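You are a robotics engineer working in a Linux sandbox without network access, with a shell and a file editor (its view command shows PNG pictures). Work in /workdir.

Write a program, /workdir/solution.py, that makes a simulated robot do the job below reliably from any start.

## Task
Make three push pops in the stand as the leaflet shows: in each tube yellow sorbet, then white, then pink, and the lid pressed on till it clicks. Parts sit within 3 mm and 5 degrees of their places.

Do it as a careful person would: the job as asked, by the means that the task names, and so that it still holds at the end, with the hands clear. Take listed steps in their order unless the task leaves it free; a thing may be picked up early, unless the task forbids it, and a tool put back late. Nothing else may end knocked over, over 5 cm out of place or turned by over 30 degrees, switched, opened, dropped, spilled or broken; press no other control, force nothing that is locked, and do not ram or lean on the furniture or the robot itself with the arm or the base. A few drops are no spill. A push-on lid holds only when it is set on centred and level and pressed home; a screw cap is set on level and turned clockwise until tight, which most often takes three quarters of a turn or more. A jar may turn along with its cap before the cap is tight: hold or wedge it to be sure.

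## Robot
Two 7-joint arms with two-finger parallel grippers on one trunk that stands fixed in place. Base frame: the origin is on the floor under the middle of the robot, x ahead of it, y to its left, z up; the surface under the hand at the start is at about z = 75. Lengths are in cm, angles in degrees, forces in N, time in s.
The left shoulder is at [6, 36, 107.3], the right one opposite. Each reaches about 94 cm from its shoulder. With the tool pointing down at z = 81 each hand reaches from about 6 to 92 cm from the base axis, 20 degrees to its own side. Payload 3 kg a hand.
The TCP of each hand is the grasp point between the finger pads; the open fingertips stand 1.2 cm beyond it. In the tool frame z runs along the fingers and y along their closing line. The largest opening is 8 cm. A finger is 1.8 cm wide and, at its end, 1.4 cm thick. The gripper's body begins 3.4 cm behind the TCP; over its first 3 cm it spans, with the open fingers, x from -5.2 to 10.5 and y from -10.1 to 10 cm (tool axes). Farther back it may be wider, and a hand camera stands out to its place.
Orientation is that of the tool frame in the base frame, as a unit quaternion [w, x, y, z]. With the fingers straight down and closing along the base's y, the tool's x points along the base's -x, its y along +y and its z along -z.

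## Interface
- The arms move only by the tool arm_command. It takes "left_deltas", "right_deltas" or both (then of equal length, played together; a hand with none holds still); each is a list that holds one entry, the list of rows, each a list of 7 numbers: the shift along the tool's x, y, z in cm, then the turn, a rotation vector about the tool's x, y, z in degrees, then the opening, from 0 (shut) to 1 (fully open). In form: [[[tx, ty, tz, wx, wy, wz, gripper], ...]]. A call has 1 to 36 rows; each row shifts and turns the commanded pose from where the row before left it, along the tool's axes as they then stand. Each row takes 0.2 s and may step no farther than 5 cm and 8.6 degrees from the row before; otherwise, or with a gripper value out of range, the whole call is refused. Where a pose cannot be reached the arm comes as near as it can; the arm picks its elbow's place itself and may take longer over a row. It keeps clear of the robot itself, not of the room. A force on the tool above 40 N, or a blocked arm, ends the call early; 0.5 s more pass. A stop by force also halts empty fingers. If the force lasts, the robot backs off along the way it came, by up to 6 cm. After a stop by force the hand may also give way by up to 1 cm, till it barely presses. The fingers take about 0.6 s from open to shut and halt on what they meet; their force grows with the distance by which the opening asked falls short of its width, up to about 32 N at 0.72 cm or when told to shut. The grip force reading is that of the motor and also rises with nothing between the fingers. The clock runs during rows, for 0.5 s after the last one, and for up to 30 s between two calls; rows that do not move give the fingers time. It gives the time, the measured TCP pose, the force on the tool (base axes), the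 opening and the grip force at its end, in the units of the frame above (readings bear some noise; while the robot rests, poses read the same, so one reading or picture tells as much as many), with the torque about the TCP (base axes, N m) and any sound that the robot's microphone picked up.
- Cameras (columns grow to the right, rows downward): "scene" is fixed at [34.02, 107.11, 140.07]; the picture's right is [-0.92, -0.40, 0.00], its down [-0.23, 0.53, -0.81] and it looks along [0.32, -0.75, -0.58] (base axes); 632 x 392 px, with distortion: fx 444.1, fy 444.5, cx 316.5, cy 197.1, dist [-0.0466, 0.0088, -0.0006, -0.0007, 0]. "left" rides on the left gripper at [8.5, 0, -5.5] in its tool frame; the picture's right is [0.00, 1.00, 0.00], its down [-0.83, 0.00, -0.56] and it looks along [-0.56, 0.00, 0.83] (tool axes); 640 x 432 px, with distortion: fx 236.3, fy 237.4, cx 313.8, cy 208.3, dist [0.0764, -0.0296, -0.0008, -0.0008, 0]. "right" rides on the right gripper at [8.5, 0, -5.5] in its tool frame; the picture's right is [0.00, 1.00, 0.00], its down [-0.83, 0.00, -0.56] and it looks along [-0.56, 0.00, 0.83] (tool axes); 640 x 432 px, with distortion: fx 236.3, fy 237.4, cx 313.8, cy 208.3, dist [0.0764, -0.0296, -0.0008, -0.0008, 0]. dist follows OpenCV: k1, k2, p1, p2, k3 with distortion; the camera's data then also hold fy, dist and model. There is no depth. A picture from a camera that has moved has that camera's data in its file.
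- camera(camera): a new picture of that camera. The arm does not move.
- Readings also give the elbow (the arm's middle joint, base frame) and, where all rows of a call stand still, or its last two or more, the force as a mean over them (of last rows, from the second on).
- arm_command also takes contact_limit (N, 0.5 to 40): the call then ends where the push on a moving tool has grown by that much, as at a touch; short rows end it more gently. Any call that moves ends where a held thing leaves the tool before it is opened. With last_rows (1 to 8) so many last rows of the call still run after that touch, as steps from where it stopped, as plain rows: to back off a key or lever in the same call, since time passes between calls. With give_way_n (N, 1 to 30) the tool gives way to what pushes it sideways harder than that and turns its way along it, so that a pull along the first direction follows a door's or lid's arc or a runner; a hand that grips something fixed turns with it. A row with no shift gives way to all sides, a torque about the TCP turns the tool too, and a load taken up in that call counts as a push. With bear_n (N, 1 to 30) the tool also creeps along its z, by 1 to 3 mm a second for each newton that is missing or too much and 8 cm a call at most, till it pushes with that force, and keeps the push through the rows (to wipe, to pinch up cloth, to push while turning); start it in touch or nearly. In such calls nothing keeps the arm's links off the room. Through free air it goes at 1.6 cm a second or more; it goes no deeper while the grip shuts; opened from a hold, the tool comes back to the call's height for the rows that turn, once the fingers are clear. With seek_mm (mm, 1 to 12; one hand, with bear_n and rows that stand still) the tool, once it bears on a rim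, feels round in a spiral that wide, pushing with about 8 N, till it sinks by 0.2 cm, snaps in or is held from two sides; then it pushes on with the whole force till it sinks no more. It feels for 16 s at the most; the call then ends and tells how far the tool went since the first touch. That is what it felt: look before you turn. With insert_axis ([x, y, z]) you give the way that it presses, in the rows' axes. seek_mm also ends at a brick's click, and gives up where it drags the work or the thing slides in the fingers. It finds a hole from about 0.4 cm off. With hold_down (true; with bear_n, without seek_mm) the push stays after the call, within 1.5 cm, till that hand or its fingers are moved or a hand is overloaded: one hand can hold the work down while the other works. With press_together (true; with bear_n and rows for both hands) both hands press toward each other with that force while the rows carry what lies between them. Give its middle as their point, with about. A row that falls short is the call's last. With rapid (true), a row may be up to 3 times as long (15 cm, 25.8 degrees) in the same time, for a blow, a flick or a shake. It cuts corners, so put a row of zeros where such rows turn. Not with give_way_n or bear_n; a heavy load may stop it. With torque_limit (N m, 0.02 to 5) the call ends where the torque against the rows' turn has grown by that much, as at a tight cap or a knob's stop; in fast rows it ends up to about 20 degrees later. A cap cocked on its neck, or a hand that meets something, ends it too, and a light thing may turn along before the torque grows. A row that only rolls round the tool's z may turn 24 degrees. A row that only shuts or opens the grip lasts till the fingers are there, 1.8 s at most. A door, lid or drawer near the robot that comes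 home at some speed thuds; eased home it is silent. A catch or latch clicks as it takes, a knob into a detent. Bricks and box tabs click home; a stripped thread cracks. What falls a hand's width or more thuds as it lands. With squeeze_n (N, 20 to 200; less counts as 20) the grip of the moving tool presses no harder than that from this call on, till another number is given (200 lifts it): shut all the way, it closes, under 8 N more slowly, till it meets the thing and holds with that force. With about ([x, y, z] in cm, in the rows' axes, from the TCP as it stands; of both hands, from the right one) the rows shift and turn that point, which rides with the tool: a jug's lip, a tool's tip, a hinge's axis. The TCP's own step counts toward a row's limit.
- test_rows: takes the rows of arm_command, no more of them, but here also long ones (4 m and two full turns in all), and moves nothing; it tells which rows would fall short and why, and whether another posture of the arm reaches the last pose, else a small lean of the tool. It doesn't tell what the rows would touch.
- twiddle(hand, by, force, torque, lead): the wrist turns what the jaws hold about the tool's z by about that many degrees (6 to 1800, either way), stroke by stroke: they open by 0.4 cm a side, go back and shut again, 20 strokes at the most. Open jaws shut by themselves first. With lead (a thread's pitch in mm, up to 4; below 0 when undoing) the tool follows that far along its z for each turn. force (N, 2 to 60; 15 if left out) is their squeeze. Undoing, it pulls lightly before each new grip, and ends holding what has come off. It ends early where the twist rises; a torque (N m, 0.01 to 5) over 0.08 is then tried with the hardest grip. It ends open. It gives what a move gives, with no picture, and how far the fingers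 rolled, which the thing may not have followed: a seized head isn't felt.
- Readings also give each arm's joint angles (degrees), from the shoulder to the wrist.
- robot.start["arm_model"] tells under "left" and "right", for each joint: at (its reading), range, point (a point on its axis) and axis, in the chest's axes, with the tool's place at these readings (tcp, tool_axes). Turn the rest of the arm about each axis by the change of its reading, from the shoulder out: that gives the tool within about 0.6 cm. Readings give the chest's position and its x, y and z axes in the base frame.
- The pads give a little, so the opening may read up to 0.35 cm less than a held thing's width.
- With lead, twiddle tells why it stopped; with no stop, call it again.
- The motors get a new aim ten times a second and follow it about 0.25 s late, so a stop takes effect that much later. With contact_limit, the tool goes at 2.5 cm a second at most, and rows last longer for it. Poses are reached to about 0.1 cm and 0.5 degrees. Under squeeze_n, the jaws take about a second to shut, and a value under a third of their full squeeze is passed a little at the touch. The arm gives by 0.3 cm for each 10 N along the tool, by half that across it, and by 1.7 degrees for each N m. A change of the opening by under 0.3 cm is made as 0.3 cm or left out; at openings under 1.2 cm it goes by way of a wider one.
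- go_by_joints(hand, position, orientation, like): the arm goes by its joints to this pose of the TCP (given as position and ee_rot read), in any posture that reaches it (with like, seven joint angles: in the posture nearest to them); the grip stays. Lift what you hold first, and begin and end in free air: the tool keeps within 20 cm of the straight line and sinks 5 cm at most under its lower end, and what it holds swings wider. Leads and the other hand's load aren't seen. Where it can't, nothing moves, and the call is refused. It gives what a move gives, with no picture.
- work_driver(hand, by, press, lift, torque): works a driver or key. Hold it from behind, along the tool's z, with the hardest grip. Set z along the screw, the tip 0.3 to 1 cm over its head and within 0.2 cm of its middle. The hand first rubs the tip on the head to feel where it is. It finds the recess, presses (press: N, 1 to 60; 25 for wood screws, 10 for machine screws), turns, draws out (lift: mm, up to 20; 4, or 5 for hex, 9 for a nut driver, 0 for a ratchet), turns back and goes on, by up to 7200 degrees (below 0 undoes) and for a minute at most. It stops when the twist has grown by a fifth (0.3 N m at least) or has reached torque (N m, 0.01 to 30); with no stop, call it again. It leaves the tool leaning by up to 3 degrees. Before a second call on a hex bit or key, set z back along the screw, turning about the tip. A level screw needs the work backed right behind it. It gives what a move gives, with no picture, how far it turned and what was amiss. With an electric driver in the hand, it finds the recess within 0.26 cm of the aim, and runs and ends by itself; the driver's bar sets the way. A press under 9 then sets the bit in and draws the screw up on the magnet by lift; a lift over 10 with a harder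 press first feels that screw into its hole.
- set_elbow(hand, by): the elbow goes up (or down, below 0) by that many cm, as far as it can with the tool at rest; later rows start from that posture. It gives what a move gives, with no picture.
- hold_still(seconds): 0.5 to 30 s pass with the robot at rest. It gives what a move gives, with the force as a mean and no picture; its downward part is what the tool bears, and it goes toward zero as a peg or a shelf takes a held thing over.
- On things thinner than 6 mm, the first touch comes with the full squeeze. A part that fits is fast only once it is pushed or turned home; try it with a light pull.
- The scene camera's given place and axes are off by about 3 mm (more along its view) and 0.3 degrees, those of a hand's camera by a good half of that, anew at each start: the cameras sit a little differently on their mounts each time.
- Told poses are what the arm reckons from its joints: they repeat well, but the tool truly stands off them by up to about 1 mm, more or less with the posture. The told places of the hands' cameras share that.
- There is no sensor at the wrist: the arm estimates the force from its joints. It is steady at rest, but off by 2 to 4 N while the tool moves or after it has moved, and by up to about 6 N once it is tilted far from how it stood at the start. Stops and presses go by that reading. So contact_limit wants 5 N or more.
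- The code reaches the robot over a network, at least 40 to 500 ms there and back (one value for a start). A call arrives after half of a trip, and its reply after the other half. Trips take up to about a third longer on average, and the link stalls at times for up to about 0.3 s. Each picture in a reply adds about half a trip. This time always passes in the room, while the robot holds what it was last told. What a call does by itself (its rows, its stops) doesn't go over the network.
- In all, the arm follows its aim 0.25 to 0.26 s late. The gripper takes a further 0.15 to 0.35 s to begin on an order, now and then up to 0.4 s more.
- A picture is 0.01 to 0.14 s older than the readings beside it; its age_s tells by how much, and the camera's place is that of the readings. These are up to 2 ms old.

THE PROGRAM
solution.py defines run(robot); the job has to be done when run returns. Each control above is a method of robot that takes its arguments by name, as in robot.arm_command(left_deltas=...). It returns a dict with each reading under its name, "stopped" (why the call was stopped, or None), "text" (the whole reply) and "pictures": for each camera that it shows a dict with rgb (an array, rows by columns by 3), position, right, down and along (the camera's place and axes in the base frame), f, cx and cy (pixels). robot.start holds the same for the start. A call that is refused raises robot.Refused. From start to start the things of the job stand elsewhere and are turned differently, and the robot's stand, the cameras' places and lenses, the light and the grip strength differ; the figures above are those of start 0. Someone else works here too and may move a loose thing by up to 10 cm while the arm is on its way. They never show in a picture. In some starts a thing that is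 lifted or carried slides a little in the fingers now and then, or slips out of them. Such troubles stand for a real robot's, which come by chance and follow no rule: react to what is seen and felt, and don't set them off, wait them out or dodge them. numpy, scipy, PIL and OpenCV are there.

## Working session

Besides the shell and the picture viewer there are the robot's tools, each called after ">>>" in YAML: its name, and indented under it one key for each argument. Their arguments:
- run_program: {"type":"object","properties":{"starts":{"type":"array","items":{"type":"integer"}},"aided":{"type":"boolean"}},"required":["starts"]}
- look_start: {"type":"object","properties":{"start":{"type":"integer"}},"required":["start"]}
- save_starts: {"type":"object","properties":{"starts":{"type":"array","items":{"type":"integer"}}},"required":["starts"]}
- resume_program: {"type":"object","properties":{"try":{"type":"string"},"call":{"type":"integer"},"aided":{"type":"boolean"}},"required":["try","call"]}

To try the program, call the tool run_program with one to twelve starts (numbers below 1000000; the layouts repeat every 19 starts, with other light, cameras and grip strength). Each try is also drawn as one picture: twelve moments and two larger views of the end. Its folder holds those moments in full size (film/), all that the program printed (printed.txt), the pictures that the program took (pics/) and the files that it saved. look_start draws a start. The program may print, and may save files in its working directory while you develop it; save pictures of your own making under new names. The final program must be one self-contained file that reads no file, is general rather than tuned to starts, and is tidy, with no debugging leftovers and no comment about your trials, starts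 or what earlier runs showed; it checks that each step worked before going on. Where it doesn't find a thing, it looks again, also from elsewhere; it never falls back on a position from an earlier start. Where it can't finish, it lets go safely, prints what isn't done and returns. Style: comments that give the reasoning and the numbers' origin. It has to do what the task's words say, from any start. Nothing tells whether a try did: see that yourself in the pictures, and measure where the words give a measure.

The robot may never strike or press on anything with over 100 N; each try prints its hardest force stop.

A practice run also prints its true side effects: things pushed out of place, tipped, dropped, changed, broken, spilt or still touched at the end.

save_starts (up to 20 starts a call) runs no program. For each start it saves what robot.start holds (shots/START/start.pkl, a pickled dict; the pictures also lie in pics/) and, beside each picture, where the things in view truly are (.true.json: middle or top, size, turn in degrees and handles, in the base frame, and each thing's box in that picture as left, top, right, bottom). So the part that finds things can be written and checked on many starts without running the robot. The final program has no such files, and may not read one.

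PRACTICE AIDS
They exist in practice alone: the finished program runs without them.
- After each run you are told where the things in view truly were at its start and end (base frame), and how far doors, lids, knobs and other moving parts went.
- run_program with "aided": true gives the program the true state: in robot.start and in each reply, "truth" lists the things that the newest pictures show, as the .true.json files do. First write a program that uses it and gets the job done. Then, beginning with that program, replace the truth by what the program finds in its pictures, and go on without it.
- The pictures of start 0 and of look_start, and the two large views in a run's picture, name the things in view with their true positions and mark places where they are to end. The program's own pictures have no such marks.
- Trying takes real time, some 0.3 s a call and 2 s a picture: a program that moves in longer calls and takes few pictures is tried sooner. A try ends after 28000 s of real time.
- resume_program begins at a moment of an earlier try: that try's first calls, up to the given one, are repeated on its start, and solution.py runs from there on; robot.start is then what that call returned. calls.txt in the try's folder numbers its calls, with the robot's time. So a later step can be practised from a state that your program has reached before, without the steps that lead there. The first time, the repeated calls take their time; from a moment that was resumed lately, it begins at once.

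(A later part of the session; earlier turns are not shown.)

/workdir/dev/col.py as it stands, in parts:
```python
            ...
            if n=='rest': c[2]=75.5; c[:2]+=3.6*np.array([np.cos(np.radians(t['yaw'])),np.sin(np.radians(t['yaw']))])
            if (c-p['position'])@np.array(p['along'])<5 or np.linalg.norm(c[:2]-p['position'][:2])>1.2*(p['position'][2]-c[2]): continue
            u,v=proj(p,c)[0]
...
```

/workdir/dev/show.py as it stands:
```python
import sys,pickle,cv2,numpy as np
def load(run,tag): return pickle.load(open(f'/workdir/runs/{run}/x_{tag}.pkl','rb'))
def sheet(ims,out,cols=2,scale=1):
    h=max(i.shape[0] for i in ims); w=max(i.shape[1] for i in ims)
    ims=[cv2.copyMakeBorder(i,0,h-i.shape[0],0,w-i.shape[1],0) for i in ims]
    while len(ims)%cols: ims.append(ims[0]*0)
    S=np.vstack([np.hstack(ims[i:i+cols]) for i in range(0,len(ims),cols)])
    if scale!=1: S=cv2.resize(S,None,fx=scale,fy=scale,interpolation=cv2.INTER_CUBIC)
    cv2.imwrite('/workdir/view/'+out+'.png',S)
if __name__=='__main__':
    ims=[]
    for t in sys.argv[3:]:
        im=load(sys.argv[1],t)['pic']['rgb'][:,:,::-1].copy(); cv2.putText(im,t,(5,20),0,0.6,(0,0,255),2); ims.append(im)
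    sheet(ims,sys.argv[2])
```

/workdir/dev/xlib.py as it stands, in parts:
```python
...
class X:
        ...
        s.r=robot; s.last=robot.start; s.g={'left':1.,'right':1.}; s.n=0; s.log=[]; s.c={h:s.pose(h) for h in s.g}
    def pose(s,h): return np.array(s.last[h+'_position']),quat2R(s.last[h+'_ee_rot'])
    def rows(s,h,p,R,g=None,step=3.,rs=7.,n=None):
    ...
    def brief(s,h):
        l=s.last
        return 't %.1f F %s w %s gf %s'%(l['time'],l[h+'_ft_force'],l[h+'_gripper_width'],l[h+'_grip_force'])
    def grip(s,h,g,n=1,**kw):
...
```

```bash
cd /workdir/src; cat > p0_head.py <<'E'
"""Make three push pops: tubes into the stand, then yellow, white and pink sorbet, then the lids.

Lengths are in cm, angles in degrees, forces in N. The sizes of the parts and of the hand were
measured from close-up pictures. Where things lie comes only from the hand cameras, at run time.
"""
from dataclasses import dataclass

import cv2
import numpy as np
from scipy import ndimage
from scipy.spatial.transform import Rotation

# ---------------------------------------------------------------------------------------------
# The parts
# ---------------------------------------------------------------------------------------------
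TABLE = 75.0
UP = np.array([0.0, 0.0, 1.0])

# The stand as boxes (low and high corner) about the middle of its top face: base, end walls, plate.
STAND_TOP = TABLE + 7.8
STAND_BOXES = np.array([[[-11.5, -5.5, -7.8], [11.5, 5.5, -4.8]],
                        [[-11.2, -3.0, -4.8], [-10.0, 3.0, -0.8]],
                        [[10.0, -3.0, -4.8], [11.2, 3.0, -0.8]],
                        [[-11.3, -4.0, -0.8], [11.3, 4.0, 0.0]]])
HOLE_PITCH, HOLE_RADIUS = 7.4, 0.47

# A tube is a white stick under a clear cup. Its origin is the middle of the cup's underside, and
# its axis points to the mouth. A profile lists (height, radius) of a turned shape.
STICK, CUP, TUBE_RADIUS, CUP_FLOOR = 6.8, 7.4, 2.4, 0.5
STICK_PROFILE = ((-STICK, 0.2), (-STICK + 0.5, 0.4), (0.0, 0.4))
CUP_PROFILE = ((0.0, TUBE_RADIUS), (CUP, TUBE_RADIUS))
RACK_LIFT = 0.6                       # a tube on the rack lies this much higher than on the table
MOUTH = STAND_TOP + CUP

LEAFLET_WIDTH, LEAFLET_LEAN = 42.0, 30.0


@dataclass(frozen=True)
class Kind:
    """A kind of disc: a sorbet round or a lid. Its origin is the middle of its underside."""
    name: str
    colour: str
    profile: tuple
    rests_at: float                   # height of the underside where it lies at the start

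    @property
    def height(self):
        return self.profile[-1][0]

    @property
    def radius(self):
        return max(radius for _, radius in self.profile)


ROUND_PROFILE = ((0.0, 1.9), (0.2, 2.1), (1.95, 2.1), (2.15, 1.9))
SORBETS = tuple(Kind(colour + " sorbet", colour, ROUND_PROFILE, TABLE + 0.4)
                for colour in ("yellow", "white", "pink"))
LID = Kind("lid", "teal", ((0.0, 2.7), (1.35, 2.7)), TABLE)

# Hues as (log red/green, log blue/green) once the grey table is balanced to zero. Such ratios
# hardly change between light and shade. "white" takes in all greys; brightness tells them apart.
HUES = {"white": (0.02, -0.03), "wood": (0.23, -0.34), "yellow": (0.2, -0.9),
        "pink": (0.8, 0.28), "teal": (-0.75, 0.0)}


# ---------------------------------------------------------------------------------------------
# Geometry
# ---------------------------------------------------------------------------------------------
def unit(v):
    return v / np.maximum(np.linalg.norm(v, axis=-1, keepdims=True), 1e-9)


def turn(axis, angle):
    return Rotation.from_rotvec(np.multiply(axis, angle), degrees=True).as_matrix()


def heading(yaw):
    return np.array([np.cos(np.radians(yaw)), np.sin(np.radians(yaw)), 0.0])


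def bearing(v):
    return np.degrees(np.arctan2(v[1], v[0]))


def wrap(angle):
    return (angle + 180.0) % 360.0 - 180.0


def at_height(point, z):
    return np.array([point[0], point[1], z])


def apart(a, b):
    """Distance between two points as seen from above."""
    return float(np.hypot(a[0] - b[0], a[1] - b[1]))


def attitude(yaw, lean):
    """Tool axes. At yaw 0 the camera is on the robot's side; lean swings the fingers away from it."""
    return turn(UP, yaw) @ np.diag([-1.0, 1.0, -1.0]) @ turn([0, 1, 0], -lean)


def corners(low, high):
    return np.array([[x, y, z] for x in (low[0], high[0]) for y in (low[1], high[1])
                     for z in (low[2], high[2])], float)


def grid(low, high, step):
    """Points of a regular grid that spans a box, its faces included."""
    spans = [np.linspace(a, b, int(np.ceil(abs(b - a) / step)) + 1) for a, b in zip(low, high)]
    return np.stack(np.meshgrid(*spans, indexing="ij"), -1)


def finger_boxes(opening):
    """The fingers in the tool frame: a 1.4 cm thick tip, and a shank that thickens to 2.6 cm."""
    half = opening / 2
    boxes = [((-0.9, half, -0.9), (0.9, half + 1.4, 1.2)),
             ((-0.9, half + 0.6, -1.6), (0.9, half + 2.1, -0.9)),
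             ((-1.05, half + 0.9, -3.4), (1.05, half + 2.7, -1.6))]
    return [np.array(box) * [1, side, 1] for box in boxes for side in (1, -1)]


E
cat > p1_view.py <<'E'
# ---------------------------------------------------------------------------------------------
# Pictures
# ---------------------------------------------------------------------------------------------
class View:
    """One picture of a hand camera, with the geometry that is needed to measure in it."""

    HAND_ROW = 398                    # the gripper's body fills the picture below this row

    def __init__(self, picture, tcp, tool_axes, opening, mount):
        self.picture = picture
        self.remount(mount)
        self.rgb = cv2.GaussianBlur(picture["rgb"].astype(np.float32), (0, 0), 0.7)
        logs = np.log(self.rgb + 8)   # the offset keeps grain in dark spots from reading as hue
        self.shade = logs[..., 1]
        hue = logs[..., [0, 2]] - logs[..., [1]]
        grey = (np.linalg.norm(hue, axis=-1) < 0.3) & (self.rgb[..., 1] > 50)
        self.hue = hue - (np.median(hue[grey], axis=0) if grey.any() else 0)
        self.hue = np.ascontiguousarray(self.hue, np.float32)
        self.open = np.ones(self.shade.shape, np.uint8)
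        self.open[self.HAND_ROW:] = 0
        self.open[:3], self.open[:, :3], self.open[:, -3:] = 0, 0, 0
        for box in finger_boxes(opening):
            self.hide(tcp + corners(*box) @ tool_axes.T)

    def remount(self, mount):
        """Correct the camera's told place by a shift and a turn, both along its own axes."""
        told = np.array([self.picture[key] for key in ("right", "down", "along")], float)
        self.eye = np.array(self.picture["position"]) + mount[:3] @ told
        self.axes = turn(mount[3:], 1.0) @ told

    def project(self, points):
        """Pixels of points, by OpenCV's lens model. What is far outside the view goes to -1000."""
        lens = self.picture
        k1, k2, p1, p2, k3 = lens["dist"]
        local = (points - self.eye) @ self.axes.T
        depth = np.maximum(local[..., 2], 1e-6)
        x, y = local[..., 0] / depth, local[..., 1] / depth
        r2 = x * x + y * y
        scale = 1 + r2 * (k1 + r2 * (k2 + r2 * k3))
        u = (x * scale + 2 * p1 * x * y + p2 * (r2 + 2 * x * x)) * lens["f"] + lens["cx"]
        v = (y * scale + p1 * (r2 + 2 * y * y) + 2 * p2 * x * y) * lens["fy"] + lens["cy"]
        return np.where((r2 < 2.6)[..., None], np.stack([u, v], -1), -1000.0)

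    def hide(self, points):
        """Leave out the part of the picture that a convex thing with these corners covers."""
        pixels = self.project(points)
        pixels = pixels[pixels[:, 0] > -1000]
        if len(pixels) > 2:
            hull = cv2.convexHull(np.round(pixels).astype(np.int32))
            cv2.fillConvexPoly(self.open, hull, 0)
            cv2.polylines(self.open, [hull], True, 0, 5)

    @staticmethod
    def read(image, pixels, blend=cv2.INTER_LINEAR):
        """Values of an image at an array of pixels with one or two leading axes."""
        if pixels.size == 0:
            return np.zeros(pixels.shape[:-1] + image.shape[2:], image.dtype)
        sheet = pixels.reshape(len(pixels), -1, 2).astype(np.float32)
        return cv2.remap(image, sheet, None, blend).reshape(pixels.shape[:-1] + image.shape[2:])

    def sees(self, pixels):
        return self.read(self.open, pixels, cv2.INTER_NEAREST) > 0

    def shows(self, colour, pixels):
        """Where the hue is nearer to this colour's than to any other."""
        gaps = np.linalg.norm(self.read(self.hue, pixels)[..., None, :] - list(HUES.values()), axis=-1)
        return (gaps.argmin(-1) == list(HUES).index(colour)) & self.sees(pixels)

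    def share(self, colour, points):
        """The share of those points in sight that show the colour; 0 if most are out of sight."""
        pixels = self.project(points)
        seen = self.sees(pixels)
        return self.shows(colour, pixels).sum() / seen.sum() if seen.mean() > 0.4 else 0.0

    def normals(self, points, tangents):
        pixels = self.project(points)
        along = unit(self.project(points + 0.01 * tangents) - pixels)
        return pixels, along[..., ::-1] * [1, -1]

    def contrast(self, pixels, normals):
        """Change of colour across a would-be edge, in grey levels a pixel."""
        step = self.read(self.rgb, pixels + 0.75 * normals) - self.read(self.rgb, pixels - 0.75 * normals)
        return np.linalg.norm(step, axis=-1) / (1.5 * np.sqrt(3))

    def nearest_edges(self, pixels, normals, reach):
        """For each pixel: how far along its normal the likeliest edge lies, and how sure that is."""
        offsets = np.arange(-reach - 0.5, reach + 0.6, 0.5)
        across = normals[:, None]
        profile = self.contrast(pixels[:, None] + offsets[:, None] * across, across)
        before, middle, after = profile[:, :-2], profile[:, 1:-1], profile[:, 2:]
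        merit = sureness(middle) * ((middle >= before) & (middle > after))
        best = (merit * np.exp(-0.5 * (offsets[1:-1] / reach) ** 2)).argmax(1)
        pick = np.arange(len(best)), best
        bend = np.minimum(before[pick] - 2 * middle[pick] + after[pick], -1e-6)
        between = np.clip(0.5 * (before[pick] - after[pick]) / bend, -0.5, 0.5)
        return offsets[1:-1][best] + 0.5 * between, merit[pick]


def sureness(contrast):
    """0 to 1. Grain gives about 1 grey level a pixel, the faintest true edges about 3."""
    return contrast ** 2 / (contrast ** 2 + 9.0)


# ---------------------------------------------------------------------------------------------
# Outlines: the edges of a thing as (points, tangents, which of them the camera can see)
# ---------------------------------------------------------------------------------------------
def join(parts):
    return tuple(np.concatenate(column) for column in zip(*parts))


def line(a, b, count, visible=True):
    points = a + np.linspace(0.08, 0.92, count)[:, None] * (b - a)
    return points, np.tile(unit(b - a), (count, 1)), np.full(count, visible)


def spokes(axis, count):
    """Unit vectors evenly round an axis."""
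    first = unit(np.cross(axis, [0.6, 0.0, 0.8] if abs(axis[2]) < 0.5 else [1.0, 0.0, 0.0]))
    angles = np.linspace(0, 2 * np.pi, count, endpoint=False)[:, None]
    return np.cos(angles) * first + np.sin(angles) * np.cross(axis, first)


def disc_points(centre, axis, radius):
    rings = [centre + share * radius * spokes(axis, 16) for share in (0.3, 0.65, 1.0)]
    return np.concatenate(rings)


def turned_points(profile, origin, axis):
    return np.concatenate([origin + h * axis + r * spokes(axis, 20) for h, r in profile])


def turned_outline(profile, origin, axis, eye, count=40, clear=False):
    """Edges of a convex turned shape: its circles where they border a face that is turned to the
    eye (all round, if it is clear), and the two flanks of its straight parts."""
    out = spokes(axis, count)
    bands = list(zip(profile, profile[1:]))
    faces = [-axis] + [(h1 - h0) * out + (r0 - r1) * axis for (h0, r0), (h1, r1) in bands] + [axis]
    parts = []
    for i, (h, r) in enumerate(profile):
        points = origin + h * axis + r * out
        facing = [((eye - points) * face).sum(-1) > 0 for face in faces[i:i + 2]]
        parts.append((points, np.cross(axis, out), facing[0] | facing[1] | clear))
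    toward = eye - origin - ((eye - origin) @ axis) * axis
    for (h0, r0), (h1, r1) in bands:
        if r0 == r1:
            cos = min(r0 / np.linalg.norm(toward), 1.0)
            for sin in np.sqrt(1 - cos * cos) * np.array([1, -1]):
                flank = origin + r0 * (cos * unit(toward) + sin * np.cross(axis, unit(toward)))
                parts.append(line(flank + h0 * axis, flank + h1 * axis, int(3 * (h1 - h0)) + 1, cos < 1))
    return join(parts)


def tube_outline(origin, axis, eye):
    points, tangents, visible = turned_outline(STICK_PROFILE, origin, axis, eye, count=10)
    # The cup's white floor hides the stick's root from the mouth's side.
    rise, root = (eye - origin) @ axis, (points - origin) @ axis
    crossing = points + (eye - points) * (root / np.minimum(root - rise, -1e-6))[:, None]
    visible &= (rise < 0) | (np.linalg.norm(crossing - origin, axis=-1) > TUBE_RADIUS + 0.1)
    floor = turned_outline(((0.0, TUBE_RADIUS),), origin, axis, eye, count=48)
    cup = turned_outline(CUP_PROFILE, origin, axis, eye, count=16, clear=True)
    return join([(points, tangents, visible), floor, cup])


def stand_edges():
    """Edges of the stand's base and plate in its own frame."""
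    parts = []
    for box in STAND_BOXES[[0, 3]]:
        ends = corners(*box)
        parts += [line(a, b, int(np.linalg.norm(b - a) / 1.1) + 1) for i, a in enumerate(ends)
                  for b in ends[i + 1:] if (a != b).sum() == 1]
    return join(parts)


STAND_EDGES = stand_edges()


def stand_outline(centre, yaw, filled, eye):
    """The stand's edges, its empty holes, and the foot of each tube that stands in it."""
    axes = turn(UP, yaw)
    eye = (eye - centre) @ axes
    points, tangents, _ = STAND_EDGES
    visible = np.ones(len(points), bool)
    rays = np.where(np.abs(eye - points) < 1e-9, 1e-9, eye - points)
    for low, high in STAND_BOXES:     # slab test; the boxes are shrunk so as not to hide their own edges
        a, b = (low + 0.02 - points) / rays, (high - 0.02 - points) / rays
        enter, leave = np.minimum(a, b).max(1), np.maximum(a, b).min(1)
        visible &= ~((enter < leave) & (leave > 0))
    parts = [(points, tangents, visible)]
    for i, has_tube in enumerate(filled):
        radius, count = (TUBE_RADIUS, 48) if has_tube else (HOLE_RADIUS, 20)
        out = spokes(UP, count)
        ring = np.array([(i - 1) * HOLE_PITCH, 0, 0]) + radius * out
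        parts.append((ring, np.cross(UP, out), (((eye - ring) * out).sum(-1) > 0) | (not has_tube)))
    points, tangents, visible = join(parts)
    for i in np.flatnonzero(filled):  # what is seen through a tube is bent or covered
        for h in np.arange(0.9, CUP + 1.5, 0.9):
            crossing = points + (eye - points) * ((h - points[:, 2]) / (eye - points)[:, 2])[:, None]
            visible &= np.hypot(crossing[:, 0] - (i - 1) * HOLE_PITCH, crossing[:, 1]) > TUBE_RADIUS
    return centre + points @ axes.T, tangents @ axes.T, visible


# ---------------------------------------------------------------------------------------------
# Fitting outlines to pictures
# ---------------------------------------------------------------------------------------------
def best_shift(view, outline, shifts):
    """Of some shifts of an outline, the one that lays it best on edges, and how well (0 to 1)."""
    points, tangents, visible = outline
    pixels, normals = view.normals(points[visible], tangents[visible])
    if view.sees(pixels).sum() < 12:
        return np.zeros(3), 0.0
    pixels = view.project(points[visible] + shifts[:, None])
    seen = view.sees(pixels)
    merit = (sureness(view.contrast(pixels, normals)) * seen).sum(1)
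    merit /= np.maximum(seen.sum(1), 0.7 * seen.sum(1).max())
    return shifts[merit.argmax()], merit.max()


def level_shifts(view, point, reach):
    """Level shifts within reach, about 1.5 pixels apart as seen at that point."""
    step = max(1.5 * np.linalg.norm(point - view.eye) / view.picture["f"], reach / 25)
    return grid((-reach, -reach, 0), (reach, reach, 0), step).reshape(-1, 3)


def fit(views, model, start, prior, spread, reaches=(3.0, 2.0, 1.5, 1.5)):
    """Adjust a model's numbers till its outline lies on the edges in the pictures.

    model(numbers, view) gives the outline. Each number is drawn to its prior, within about its
    spread. Returns the numbers and the share of the outline in sight that found an edge.
    """
    numbers, prior, spread = (np.array(v, float) for v in (start, prior, spread))
    support = 0.0
    for reach in reaches:
        slopes, gaps, weights = [], [], []
        for view in views:
            nudged = [view.project(model(numbers + 1e-3 * nudge, view)[0]) for nudge in np.eye(len(numbers))]
            points, tangents, visible = model(numbers, view)
            pixels, normals = view.normals(points, tangents)
            use = visible & view.sees(pixels)
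            gap, weight = view.nearest_edges(pixels[use], normals[use], reach)
            slopes.append((((np.array(nudged) - pixels) * normals).sum(-1).T / 1e-3)[use])
            gaps.append(gap)
            weights.append(weight)
        slopes, gaps, weights = (np.concatenate(v) for v in (slopes, gaps, weights))
        if len(gaps) < 12:
            return numbers, 0.0
        step = np.zeros(len(numbers))
        for _ in range(4):            # least squares in which stray edges count ever less
            trust = weights / (1 + ((gaps - slopes @ step) / (0.35 * reach)) ** 2)
            step = np.linalg.solve((slopes.T * trust) @ slopes + np.diag(spread ** -2.0),
                                   (slopes.T * trust) @ gaps + (prior - numbers) / spread ** 2)
        numbers = numbers + step
        support = float(np.mean(weights * (np.abs(gaps - slopes @ step) < 1.0)))
    return numbers, support


E
cat > /workdir/dev/vlib.py <<'E'
import sys,glob,pickle,time,numpy as np,cv2
np.set_printoptions(precision=3,suppress=True,linewidth=170)
for f in sorted(glob.glob('/workdir/src/p[0-9]*.py')): exec(compile(open(f).read(),f,'exec'),globals())
from show import load,sheet
def xview(run,tag,mount=np.zeros(6)):
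    d=load(run,tag); s=d['state']; h=d['cam']; q=s[h+'_ee_rot']
    v=View(d['pic'],np.array(s[h+'_position']),Rotation.from_quat([*q[1:],q[0]]).as_matrix(),s[h+'_gripper_width'],mount)
    v.truth=d['truth']; v.tcp=np.array(s[h+'_position']); v.R=Rotation.from_quat([*q[1:],q[0]]).as_matrix(); return v
def draw(v,outlines,k=2,crop=None,label='',gain=1.2):
    im=np.clip(v.picture['rgb'][:,:,::-1]*gain,0,255).astype(np.uint8); im[v.open==0]=(im[v.open==0]*[1,.8,.8]).astype(np.uint8)
    im=cv2.resize(im,None,fx=k,fy=k,interpolation=cv2.INTER_CUBIC); al=[]
    for P,T,vis in outlines:
        uv=v.project(P); ok=vis&v.sees(uv); al.append(uv[ok])
        for u in uv[ok]: cv2.circle(im,tuple(np.round((u+.5)*k*16-8).astype(int)),16,(0,0,255),-1,cv2.LINE_AA,4)
    if crop:
        a=np.concatenate(al); c=((a.min(0)+a.max(0))/2 if len(a) else np.array([320,216]))*k
        im=cv2.getRectSubPix(im,crop,tuple(c))
    cv2.putText(im,label,(4,16),0,.5,(0,0,255),1); return im
E
cd /workdir/dev; cat > g1.py <<'E'
from vlib import *
ims=[]
import copy
B0=STAND_BOXES.copy()
for run in sorted(glob.glob('/workdir/runs/013_*')):
    r=run.split('/')[-1]; T=pickle.load(open(run+'/T.pkl','rb')); st=[t for t in T if 'stand' in t['name']][0]
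    V=[xview(r,t) for t in ('st0','st1','s1')]
    def model(n,v):
        global STAND_EDGES
        import vlib
        v.remount(n[3:9]); B=B0.copy(); sg=np.array([-1,1])
        B[0,:,0]+=sg*n[9]; B[0,:,1]+=sg*n[10]; B[0,1,2]+=n[11]; B[3,:,0]+=sg*n[12]; B[3,:,1]+=sg*n[13]; B[3,0,2]+=n[14]
        vlib.STAND_BOXES=B; vlib.HOLE_RADIUS=.47+n[15]
        parts=[]
        for box,b0 in zip(B[[0,3]],B0[[0,3]]):
            e=corners(*box); e0=corners(*b0)
            parts+=[line(a,e[j],int(np.linalg.norm(e0[j]-e0[i])/1.1)+1) for i,a in enumerate(e) for j in range(i+1,8) if (e0[i]!=e0[j]).sum()==1]
        vlib.STAND_EDGES=join(parts)
        return stand_outline(np.array([n[0],n[1],STAND_TOP]),n[2],[0,0,0],v.eye)
    s=[*st['centre'][:2],st['yaw']]+[0]*13
    t0=time.time(); n,sup=fit(V,model,s,s,[1,1,2]+[.2]*6+[.2]*7,(6,4,3,2,1.5,1.5))
    print(r[-7:],'%.2f'%sup,(n-s)[:3],n[3:9],n[9:].round(2),'%.1f'%(time.time()-t0))
    if len(ims)<4: ims+= [draw(v,[model(n,v)],1.5) for v in V[:2]]
sheet(ims,'a')
E
python3 g1.py
```

```text
_start1 0.89 [-0.008 -0.047 -0.505] [ 0.067 -0.011  0.354  0.047 -0.037 -0.052] [-0.1  -0.08 -0.08  0.09 -0.05 -0.18 -0.02] 0.3
start13 0.93 [-0.008 -0.033  0.464] [ 0.195  0.097  0.376 -0.064 -0.032 -0.125] [-0.15 -0.04  0.22  0.09 -0.04  0.78 -0.01] 0.3
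start16 0.72 [-0.129 -0.131 -0.186] [ 0.003 -0.129 -0.023  0.2    0.033  0.206] [-0.04 -0.04 -0.15  0.09 -0.04 -0.05 -0.04] 0.3
start18 0.91 [-0.105  0.03   0.208] [-0.141 -0.063  0.3   -0.154 -0.126 -0.026] [-0.01 -0.01 -0.03  0.14 -0.01 -0.23 -0.03] 0.3
_start3 0.89 [-0.099  0.006  0.214] [ 0.181  0.076 -0.01  -0.286 -0.019 -0.169] [-0.13 -0.03  0.05  0.08 -0.04 -0.22 -0.01] 0.3
_start4 0.81 [0.042 0.052 0.234] [ 0.392 -0.181  0.252 -0.037  0.045  0.026] [-0.04 -0.05  0.06  0.08 -0.07  0.64 -0.01] 0.3
_start5 0.91 [ 0.009 -0.051 -0.554] [ 0.086  0.053  0.658  0.103 -0.009  0.048] [-0.12 -0.08  0.03  0.08 -0.05  0.48 -0.02] 0.3
_start6 0.87 [ 0.108  0.017 -0.45 ] [ 0.085  0.071  0.004  0.199  0.055 -0.066] [-0.12 -0.09  0.08  0.07 -0.04 -0.2  -0.02] 0.3
_start7 0.91 [-0.002  0.023 -0.375] [-0.124 -0.089  0.447  0.131 -0.074  0.126] [-0.17 -0.09  0.18  0.09 -0.04 -0.14 -0.02] 0.3
_start8 0.87 [-0.017  0.01   0.224] [ 0.04   0.104  0.109  0.077 -0.053  0.013] [-0.14 -0.09  0.16  0.08 -0.05 -0.17 -0.02] 0.3
```

View /workdir/view/a.png

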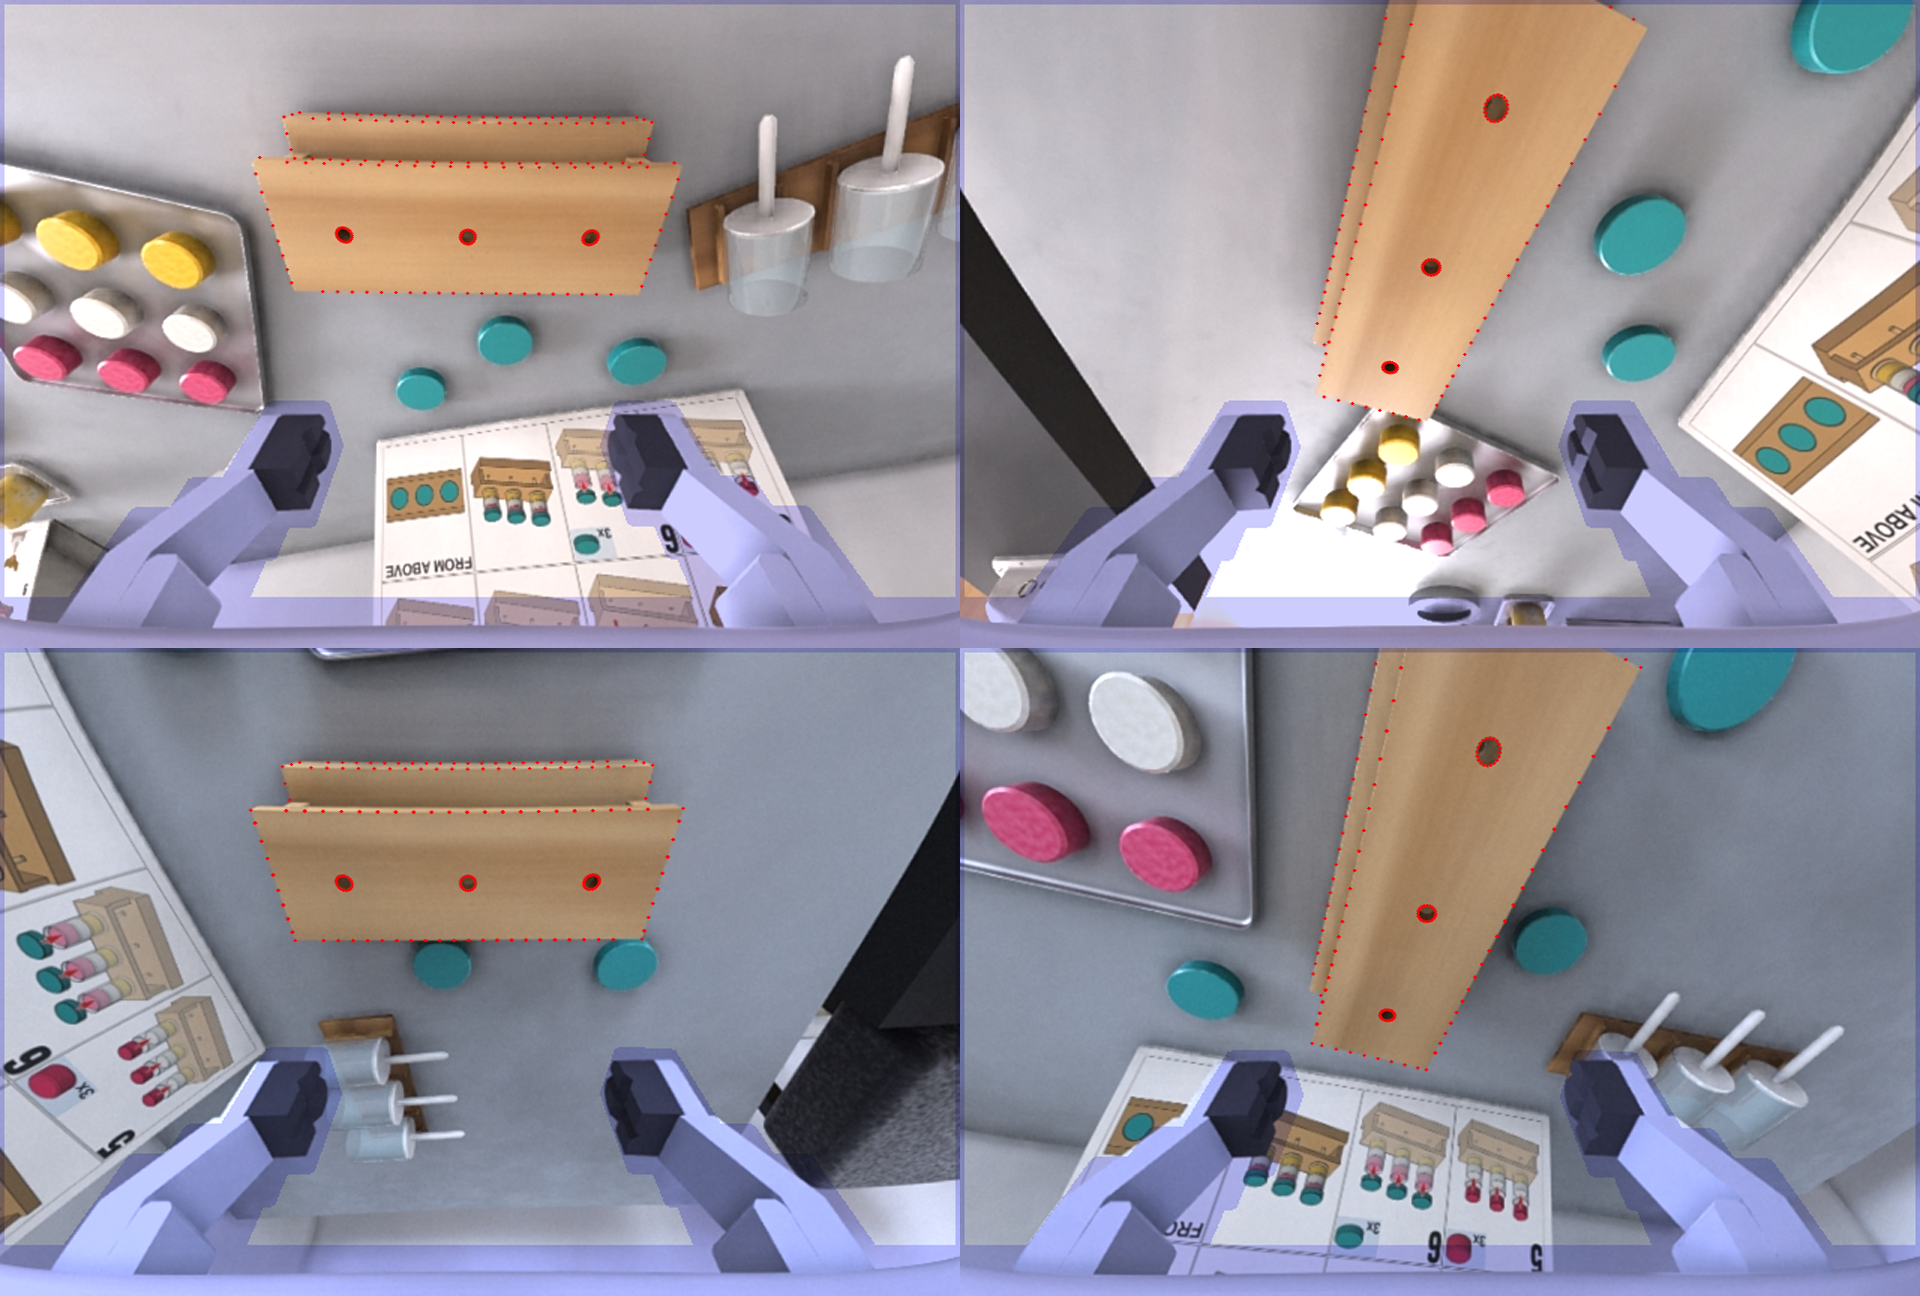

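```bash
cd /workdir/src; python3 - <<'E'
import re
s=open('p0_head.py').read()
s=s.replace("""                        [[-11.2, -3.0, -4.8], [-10.0, 3.0, -0.8]],
                        [[10.0, -3.0, -4.8], [11.2, 3.0, -0.8]],
                        [[-11.3, -4.0, -0.8], [11.3, 4.0, 0.0]]])
HOLE_PITCH, HOLE_RADIUS = 7.4, 0.47""","""                        [[-11.3, -3.0, -4.8], [-10.1, 3.0, -1.0]],
                        [[10.1, -3.0, -4.8], [11.3, 3.0, -1.0]],
                        [[-11.5, -4.0, -1.0], [11.5, 4.0, 0.0]]])
HOLE_PITCH, HOLE_RADIUS = 7.5, 0.46""")
open('p0_head.py','w').write(s)
s=open('p1_view.py').read()
s=s.replace("""        merit = sureness(middle) * ((middle >= before) & (middle > after))
        best = (merit * np.exp(-0.5 * (offsets[1:-1] / reach) ** 2)).argmax(1)""","""        peaks = middle * ((middle >= before) & (middle > after))
        best = (peaks * np.exp(-0.5 * (offsets[1:-1] / reach) ** 2)).argmax(1)""")
s=s.replace("0.5 * between, merit[pick]","0.5 * between, sureness(peaks[pick])")
s=s.replace("""    for low, high in STAND_BOXES:     # slab test; the boxes are shrunk so as not to hide their own edges
        a, b = (low + 0.02 - points) / rays, (high - 0.02 - points) / rays
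        enter, leave = np.minimum(a, b).max(1), np.maximum(a, b).min(1)
        visible &= ~((enter < leave) & (leave > 0))
""","""    for low, high in STAND_BOXES:
        # Slab test against the slightly shrunk box. An edge is dropped if the box lies before it,
        # and also if it lies right behind it: such creases are faint and mislead the fit.
        a, b = (low + 0.02 - points) / rays, (high - 0.02 - points) / rays
        enter, leave = np.minimum(a, b).max(1), np.maximum(a, b).min(1)
        visible &= ~((enter < leave) & (leave > -0.03))
""")
s=s.replace("facing[0] | facing[1] | clear))","(facing[0] != facing[1]) | clear))")
open('p1_view.py','w').write(s)
E
cd ../dev; sed -i 's/vlib.HOLE_RADIUS=.47+n\[15\]/vlib.HOLE_RADIUS=.46+n[15]; vlib.HOLE_PITCH=7.5+n[9]/; s/B\[0,:,0\]+=sg\*n\[9\]; //' g1.py; python3 g1.py; sed -i 's/+\[.2\]\*7/+[.0001]*7/' g1.py; python3 g1.py; grep -h "TRUTH push pop tube" ../runs/00[457]_start0/printed.txt | tail -4
```

```text
_start1 0.95 [-0.015 -0.064 -0.485] [ 0.05   0.022  0.149  0.067 -0.066 -0.043] [-0.01 -0.03 -0.11 -0.01 -0.01 -0.03 -0.01] 0.3
start13 0.95 [ 0.005 -0.08   0.547] [ 0.093  0.127  0.12  -0.044 -0.228 -0.116] [0.01 0.02 0.08 0.01 0.01 0.07 0.  ] 0.3
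start16 0.82 [-0.131 -0.132 -0.205] [-0.022 -0.061 -0.198  0.089 -0.026  0.162] [-0.02 -0.03  0.02 -0.03 -0.02  0.06 -0.03] 0.3
start18 0.94 [-0.084  0.05   0.183] [-0.077 -0.072  0.107  0.047  0.04   0.018] [ 0.03  0.03  0.05  0.04  0.03 -0.01 -0.01] 0.3
_start3 0.91 [-0.116 -0.018  0.265] [ 0.154  0.075 -0.234 -0.153 -0.059 -0.133] [ 0.01  0.01  0.01 -0.    0.    0.03  0.  ] 0.3
_start4 0.84 [0.037 0.069 0.3  ] [ 0.359 -0.172 -0.088  0.05  -0.036  0.045] [ 0.04  0.03  0.05  0.08 -0.02  0.51  0.01] 0.3
_start5 0.93 [ 0.008 -0.047 -0.526] [ 0.05   0.093  0.426  0.103 -0.102  0.024] [-0.   -0.02 -0.03 -0.01 -0.01  0.   -0.01] 0.3
_start6 0.93 [ 0.102 -0.012 -0.436] [ 0.049  0.168 -0.228  0.068  0.015 -0.07 ] [-0.   -0.02  0.01 -0.    0.01  0.02 -0.01] 0.3
_start7 0.94 [-0.016 -0.003 -0.405] [-0.167 -0.025  0.208  0.075 -0.124  0.091] [ 0.   -0.01  0.    0.01  0.01  0.05 -0.01] 0.3
_start8 0.91 [-0.03  -0.013  0.31 ] [-0.007  0.143 -0.13   0.096 -0.149  0.06 ] [ 0.   -0.02  0.05 -0.   -0.    0.04 -0.01] 0.3
_start1 0.92 [-0.01  -0.076 -0.448] [ 0.05   0.065  0.119 -0.002 -0.062 -0.006] [ 0. -0. -0.  0. -0. -0. -0.] 0.3
start13 0.95 [ 0.002 -0.077  0.463] [ 0.131  0.103  0.158 -0.005 -0.13  -0.164] [-0.  0.  0. -0.  0.  0. -0.] 0.3
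start16 0.82 [-0.13  -0.131 -0.21 ] [-0.03  -0.049 -0.262  0.07  -0.042  0.137] [-0. -0.  0.  0. -0.  0. -0.] 0.3
start18 0.94 [-0.085  0.035  0.198] [-0.108 -0.083  0.186  0.009 -0.03   0.018] [-0.  0.  0. -0.  0. -0. -0.] 0.3
_start3 0.91 [-0.114 -0.015  0.257] [ 0.159  0.068 -0.228 -0.14  -0.053 -0.14 ] [ 0.  0.  0. -0.  0.  0.  0.] 0.3
_start4 0.82 [0.032 0.074 0.361] [ 0.343 -0.165  0.022  0.007 -0.07   0.076] [-0.  0.  0.  0. -0. -0.  0.] 0.3
_start5 0.93 [ 0.006 -0.056 -0.51 ] [ 0.057  0.12   0.407  0.058 -0.084  0.049] [ 0. -0. -0.  0. -0.  0. -0.] 0.3
_start6 0.93 [ 0.108 -0.016 -0.395] [ 0.05   0.193 -0.231  0.012  0.018 -0.019] [ 0. -0.  0.  0.  0. -0. -0.] 0.3
_start7 0.94 [-0.009 -0.004 -0.37 ] [-0.156 -0.016  0.224  0.053 -0.109  0.138] [ 0. -0. -0.  0.  0.  0. -0.] 0.3
_start8 0.91 [-0.026 -0.011  0.35 ] [-0.013  0.154 -0.14   0.075 -0.176  0.091] [ 0. -0.  0.  0. -0.  0. -0.] 0.3
   TRUTH push pop tube [54.4, 31.0, 83.1] -168.0 0 [76.0, 90.2]
   TRUTH push pop tube [54.0, 31.2, 90.6] -167.0 0 [83.5, 97.7]
   TRUTH push pop tube [54.0, 30.9, 90.6] -166.0 1 [83.5, 97.7]
   TRUTH push pop tube [54.4, 31.0, 83.1] -167.0 0 [76.0, 90.2]
```

```bash
cd /workdir/src; cat > p2_find.py <<'E'
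# ---------------------------------------------------------------------------------------------
# Finding things
# ---------------------------------------------------------------------------------------------
@dataclass(eq=False)
class Disc:
    kind: Kind
    origin: np.ndarray
    support: float = 1.0


@dataclass(eq=False)
class Tube:
    origin: np.ndarray
    axis: np.ndarray
    support: float = 1.0


@dataclass(eq=False)
class Stand:
    centre: np.ndarray                # the middle of its top face
    yaw: float
    support: float = 1.0

    def hole(self, index):
        return self.centre + (index - 1) * HOLE_PITCH * heading(self.yaw)


class Plan:
    """A level square of the room, sampled evenly, so that a shape looks alike all over it."""

    def __init__(self, middle, reach, z, step):
        self.points = grid(at_height(middle, z) - [reach, reach, 0],
                           at_height(middle, z) + [reach, reach, 0], step)[:, :, 0]
        self.step = self.points[1, 0, 0] - self.points[0, 0, 0]

    def mean(self, layer, inside, size, yaw=0.0):
        """Mean of a layer over a shape about each point; inside(along, across) gives the shape."""
        cells = int(size / self.step) + 1
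        x, y = np.mgrid[-cells:cells + 1, -cells:cells + 1] * self.step
        cos, sin, _ = heading(yaw)
        kernel = inside(cos * x + sin * y, cos * y - sin * x).astype(np.float32)
        return cv2.filter2D(layer.astype(np.float32), -1, kernel / kernel.sum())

    def peaks(self, score, least, gap, count):
        """Cells of the highest scores, at least a gap apart."""
        score, found = score.copy(), []
        while len(found) < count and score.max() > least:
            found.append(np.unravel_index(score.argmax(), score.shape))
            score[np.linalg.norm(self.points - self.points[found[-1]], axis=-1) < gap] = -np.inf
        return found


def distinct(things, gap):
    """Of several sightings of one thing, keep the best."""
    kept = []
    for thing in sorted(things, key=lambda t: -t.support):
        if all(apart(thing.origin, other.origin) > gap for other in kept):
            kept.append(thing)
    return kept


def measure_disc(view, kind, origin, reach, height_spread=0.2):
    """Fit a disc that lies flat within reach of the given place; None if there is no such disc."""
    def model(numbers, _):
        return turned_outline(kind.profile, numbers, UP, view.eye, count=60)

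    start = origin + best_shift(view, model(origin, view), level_shifts(view, origin, reach))[0]
    found, support = fit([view], model, start, start, (2, 2, height_spread))
    face = disc_points(found + kind.height * UP, UP, kind.radius - 0.5)
    if support < 0.5 or view.share(kind.colour, face) < 0.85 or abs(found[2] - origin[2]) > 4 * height_spread:
        return None
    return Disc(kind, found, support)


def find_discs(view, kind, middle, reach):
    """The discs of one kind that lie flat within reach of a place."""
    plan = Plan(middle, reach + 4, kind.rests_at + kind.height, 0.25)
    pixels = view.project(plan.points)
    seen, hue = view.sees(pixels), view.shows(kind.colour, pixels)

    def face(layer):
        return plan.mean(layer, lambda x, y: np.hypot(x, y) < kind.radius - 0.3, 3)

    def ring(layer):
        def inside(x, y):
            return np.abs(np.hypot(x, y) - kind.radius - 0.6) < 0.35
        return plan.mean(layer * seen, inside, 4) / np.maximum(plan.mean(seen, inside, 4), 0.1)

    # A coloured disc stands out by its hue, a white one by being about a third brighter.
    layer, least = (view.read(view.shade, pixels), 0.08) if kind.colour == "white" else (hue, 0.4)
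    score = np.where(face(hue) > 0.85, face(layer) - ring(layer), 0)
    found = [measure_disc(view, kind, at_height(plan.points[cell], kind.rests_at), 0.8)
             for cell in plan.peaks(score, least, 3.5, 12)]
    return distinct([d for d in found if d and apart(d.origin, middle) < reach], 3)


def measure_stand(views, stand, filled):
    def model(numbers, view):
        return stand_outline(at_height(numbers, STAND_TOP), numbers[2], filled, view.eye)

    start = (stand.centre[0], stand.centre[1], stand.yaw)
    numbers, support = fit(views, model, start, start, (1, 1, 3), (6, 3, 2, 1.5))
    return Stand(at_height(numbers, STAND_TOP), numbers[2], support)


def find_stand(views, middle, reach, filled):
    """Search for the stand as a plate-sized patch of wood, then settle it on its edges."""
    plan = Plan(middle, reach, STAND_TOP, 0.5)
    votes = []
    for view in views:
        pixels = view.project(plan.points)
        votes.append(2.0 * view.shows("wood", pixels) - view.sees(pixels))
    # The base shifts against the plate from view to view; only the plate is wood in all of them.
    wood = np.where(np.min(votes, 0) < 0, -1, np.max(votes, 0))
    half = STAND_BOXES[3, 1]
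    yaws = np.arange(0, 180, 5)
    scores = np.array([plan.mean(wood, lambda x, y: (np.abs(x) < half[0]) & (np.abs(y) < half[1]), 13, yaw)
                       for yaw in yaws])
    found = []
    for cell in plan.peaks(scores.max(0), -0.1, 6, 3):
        centre, rough_yaw = plan.points[cell], yaws[scores[:, cell[0], cell[1]].argmax()]
        view = max(views, key=lambda v: v.sees(v.project(disc_points(centre, UP, 12))).sum()
                   - np.linalg.norm(v.eye - centre) / 10)
        tries = []
        for yaw in rough_yaw + np.arange(-12, 13, 2):
            outline = stand_outline(centre, yaw, filled, view.eye)
            shift, merit = best_shift(view, outline, level_shifts(view, centre, 4))
            tries.append(Stand(centre + shift, yaw, merit))
        found.append(measure_stand(views, max(tries, key=lambda s: s.support), filled))
    best = max(found, key=lambda s: s.support, default=None)
    return best if best and best.support > 0.6 else None


def stick_shows(view, origin, axis):
    """The share of a stick's length that is grey and brighter than what lies to both its sides."""
    core = origin - np.linspace(2.0, STICK - 0.6, 12)[:, None] * axis
    aside = 0.85 * unit(np.cross(axis, view.eye - core))
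    middle, left, right = (view.read(view.shade, view.project(core + side * aside)) for side in (0, 1, -1))
    return np.mean((middle > np.maximum(left, right) + 0.04) & view.shows("white", view.project(core)))


def measure_tube(view, tube, reach):
    """Fit a tube that lies level near the given place; None if there is no such tube."""
    def model(numbers, _):
        return tube_outline(numbers[:3], heading(numbers[3]), view.eye)

    across = np.cross(UP, tube.axis)
    shifts = level_shifts(view, tube.origin, reach)
    shifts = shifts[np.abs(shifts @ across) < 0.6]
    start = np.append(tube.origin, bearing(tube.axis))
    start[:3] += best_shift(view, model(start, view), shifts)[0]
    prior = np.append(at_height(start, TABLE + TUBE_RADIUS + RACK_LIFT / 2), start[3])
    numbers, support = fit([view], model, start, prior, (2, 2, 0.4, 10))
    found = Tube(numbers[:3], heading(numbers[3]), support)
    return found if support > 0.45 and stick_shows(view, found.origin, found.axis) > 0.7 else None


def find_tubes(view, middle, reach):
    """The lying tubes whose cups begin within reach of a place. The white stick gives them away."""
    plan = Plan(middle, reach + STICK + 2, TABLE + TUBE_RADIUS + RACK_LIFT / 2, 0.2)
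    pixels = view.project(plan.points)
    shade, grey = view.read(view.shade, pixels), view.shows("white", pixels)
    yaws = np.arange(0, 180, 7.5)
    scores = []
    for yaw in yaws:
        def strip(layer, side):
            return plan.mean(layer, lambda x, y: (np.abs(x) < 2.2) & (np.abs(y - side) < 0.25), 3, yaw)
        ridge = strip(shade, 0) - np.maximum(strip(shade, 0.95), strip(shade, -0.95))
        scores.append(ridge * (strip(grey, 0) > 0.95))
    scores = np.array(scores)
    found = []
    for cell in plan.peaks(scores.max(0), 0.08, 3.5, 12):
        yaw = yaws[scores[:, cell[0], cell[1]].argmax()]
        for axis in (heading(yaw), -heading(yaw)):
            found.append(measure_tube(view, Tube(plan.points[cell] + axis * STICK / 2, axis), 2.0))
    return distinct([t for t in found if t and apart(t.origin, middle) < reach], 4)


E
cd ../dev; cat > g2.py <<'E'
from vlib import *
import collections
KIND={'passion':SORBETS[0],'coconut':SORBETS[1],'raspberry':SORBETS[2],'lid':LID}
def calib(r,T):
    st=[t for t in T if 'stand' in t['name']][0]; V=[xview(r,t) for t in ('st0','st1','s1')]
    def model(n,v):
        v.remount(n[3:9]); return stand_outline(np.array([n[0],n[1],STAND_TOP]),n[2],[0,0,0],v.eye)
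    s=[*st['centre'][:2],st['yaw']]+[0]*6
    return fit(V,model,s,s,[1,1,2]+[.2]*6,(6,4,3,2,1.5,1.5))[0][3:]
RUNS=[(run.split('/')[-1],pickle.load(open(run+'/T.pkl','rb'))) for run in sorted(glob.glob('/workdir/runs/013_*'))]
if __name__=='__main__':
  for r,T in RUNS:
    V=[xview(r,t) for t in ('s0','s1','s2')]; t0=time.time()
    st=[t for t in T if 'stand' in t['name']][0]
    S=find_stand(V,(62,32),45,[0,0,0]); out=['%s stand %s %.1f %.2f %.1fs'%(r[-7:],(S.centre-st['centre'])[:2].round(2),(S.yaw-st['yaw']+90)%180-90,S.support,time.time()-t0)]
    for key,kind in KIND.items():
        P=np.array([t['centre'] for t in T if key in t['name']]); t0=time.time()
        F=[d for v in V for d in find_discs(v,kind,v.eye+[12,0,0],34)]
        e=[min(apart(d.origin,p) for p in P) for d in F]
        good=[d for d,x in zip(F,e) if x<1.5]
        out.append('| %s %d/%d e%.2f s%.2f'%(key[:3],len(distinct(good,3)),len(good),max(x for x in e if x<1.5),min(d.support for d in good))+''.join(' FALSE(%.0f,%.0f,%.2f)'%(*d.origin[:2],d.support) for d,x in zip(F,e) if x>=1.5))
    t0=time.time(); F=[d for v in V for d in find_tubes(v,v.eye+[12,0,0],34)]
    P=[(np.array(t['centre'])-.3*heading(t['yaw']+90),t['yaw']+90) for t in T if t['name']=='push pop tube']
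    e=[min(apart(d.origin,p)+abs(wrap(bearing(d.axis)-y))/20 for p,y in P) for d in F]; good=[d for d,x in zip(F,e) if x<1.5]
    out.append('| tube %d/%d e%.2f s%.2f %.1fs'%(len(distinct(good,3)),len(good),max(x for x in e if x<1.5),min(d.support for d in good),time.time()-t0)+''.join(' FALSE(%.0f,%.0f,%.2f)'%(*d.origin[:2],d.support) for d,x in zip(F,e) if x>=1.5))
    print(*out)
E
python3 g2.py
```

```text
_start1 stand [-0.13 -0.13] -0.6 0.77 1.1s | pas 3/4 e0.37 s0.85 | coc 3/4 e0.36 s0.71 FALSE(93,45,0.53) | ras 3/3 e0.35 s0.79 | lid 3/6 e0.30 s0.82 | tube 3/6 e0.35 s0.76 2.6s FALSE(92,15,0.51) FALSE(96,40,0.49)
start13 stand [-0.16 -0.29] 0.5 0.68 0.9s | pas 3/5 e0.50 s0.74 | coc 3/5 e0.43 s0.75 FALSE(69,61,0.58) FALSE(46,13,0.54) FALSE(85,18,0.57) | ras 3/5 e0.34 s0.80 | lid 3/6 e0.47 s0.78 | tube 3/6 e0.55 s0.68 2.6s FALSE(89,29,0.49)Traceback (most recent call last):
  File "/workdir/dev/g2.py", line 15, in <module>
    S=find_stand(V,(62,32),45,[0,0,0]); out=['%s stand %s %.1f %.2f %.1fs'%(r[-7:],(S.centre-st['centre'])[:2].round(2),(S.yaw-st['yaw']+90)%180-90,S.support,time.time()-t0)]
                                                                                    ^^^^^^^^
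AttributeError: 'NoneType' object has no attribute 'centre'
```

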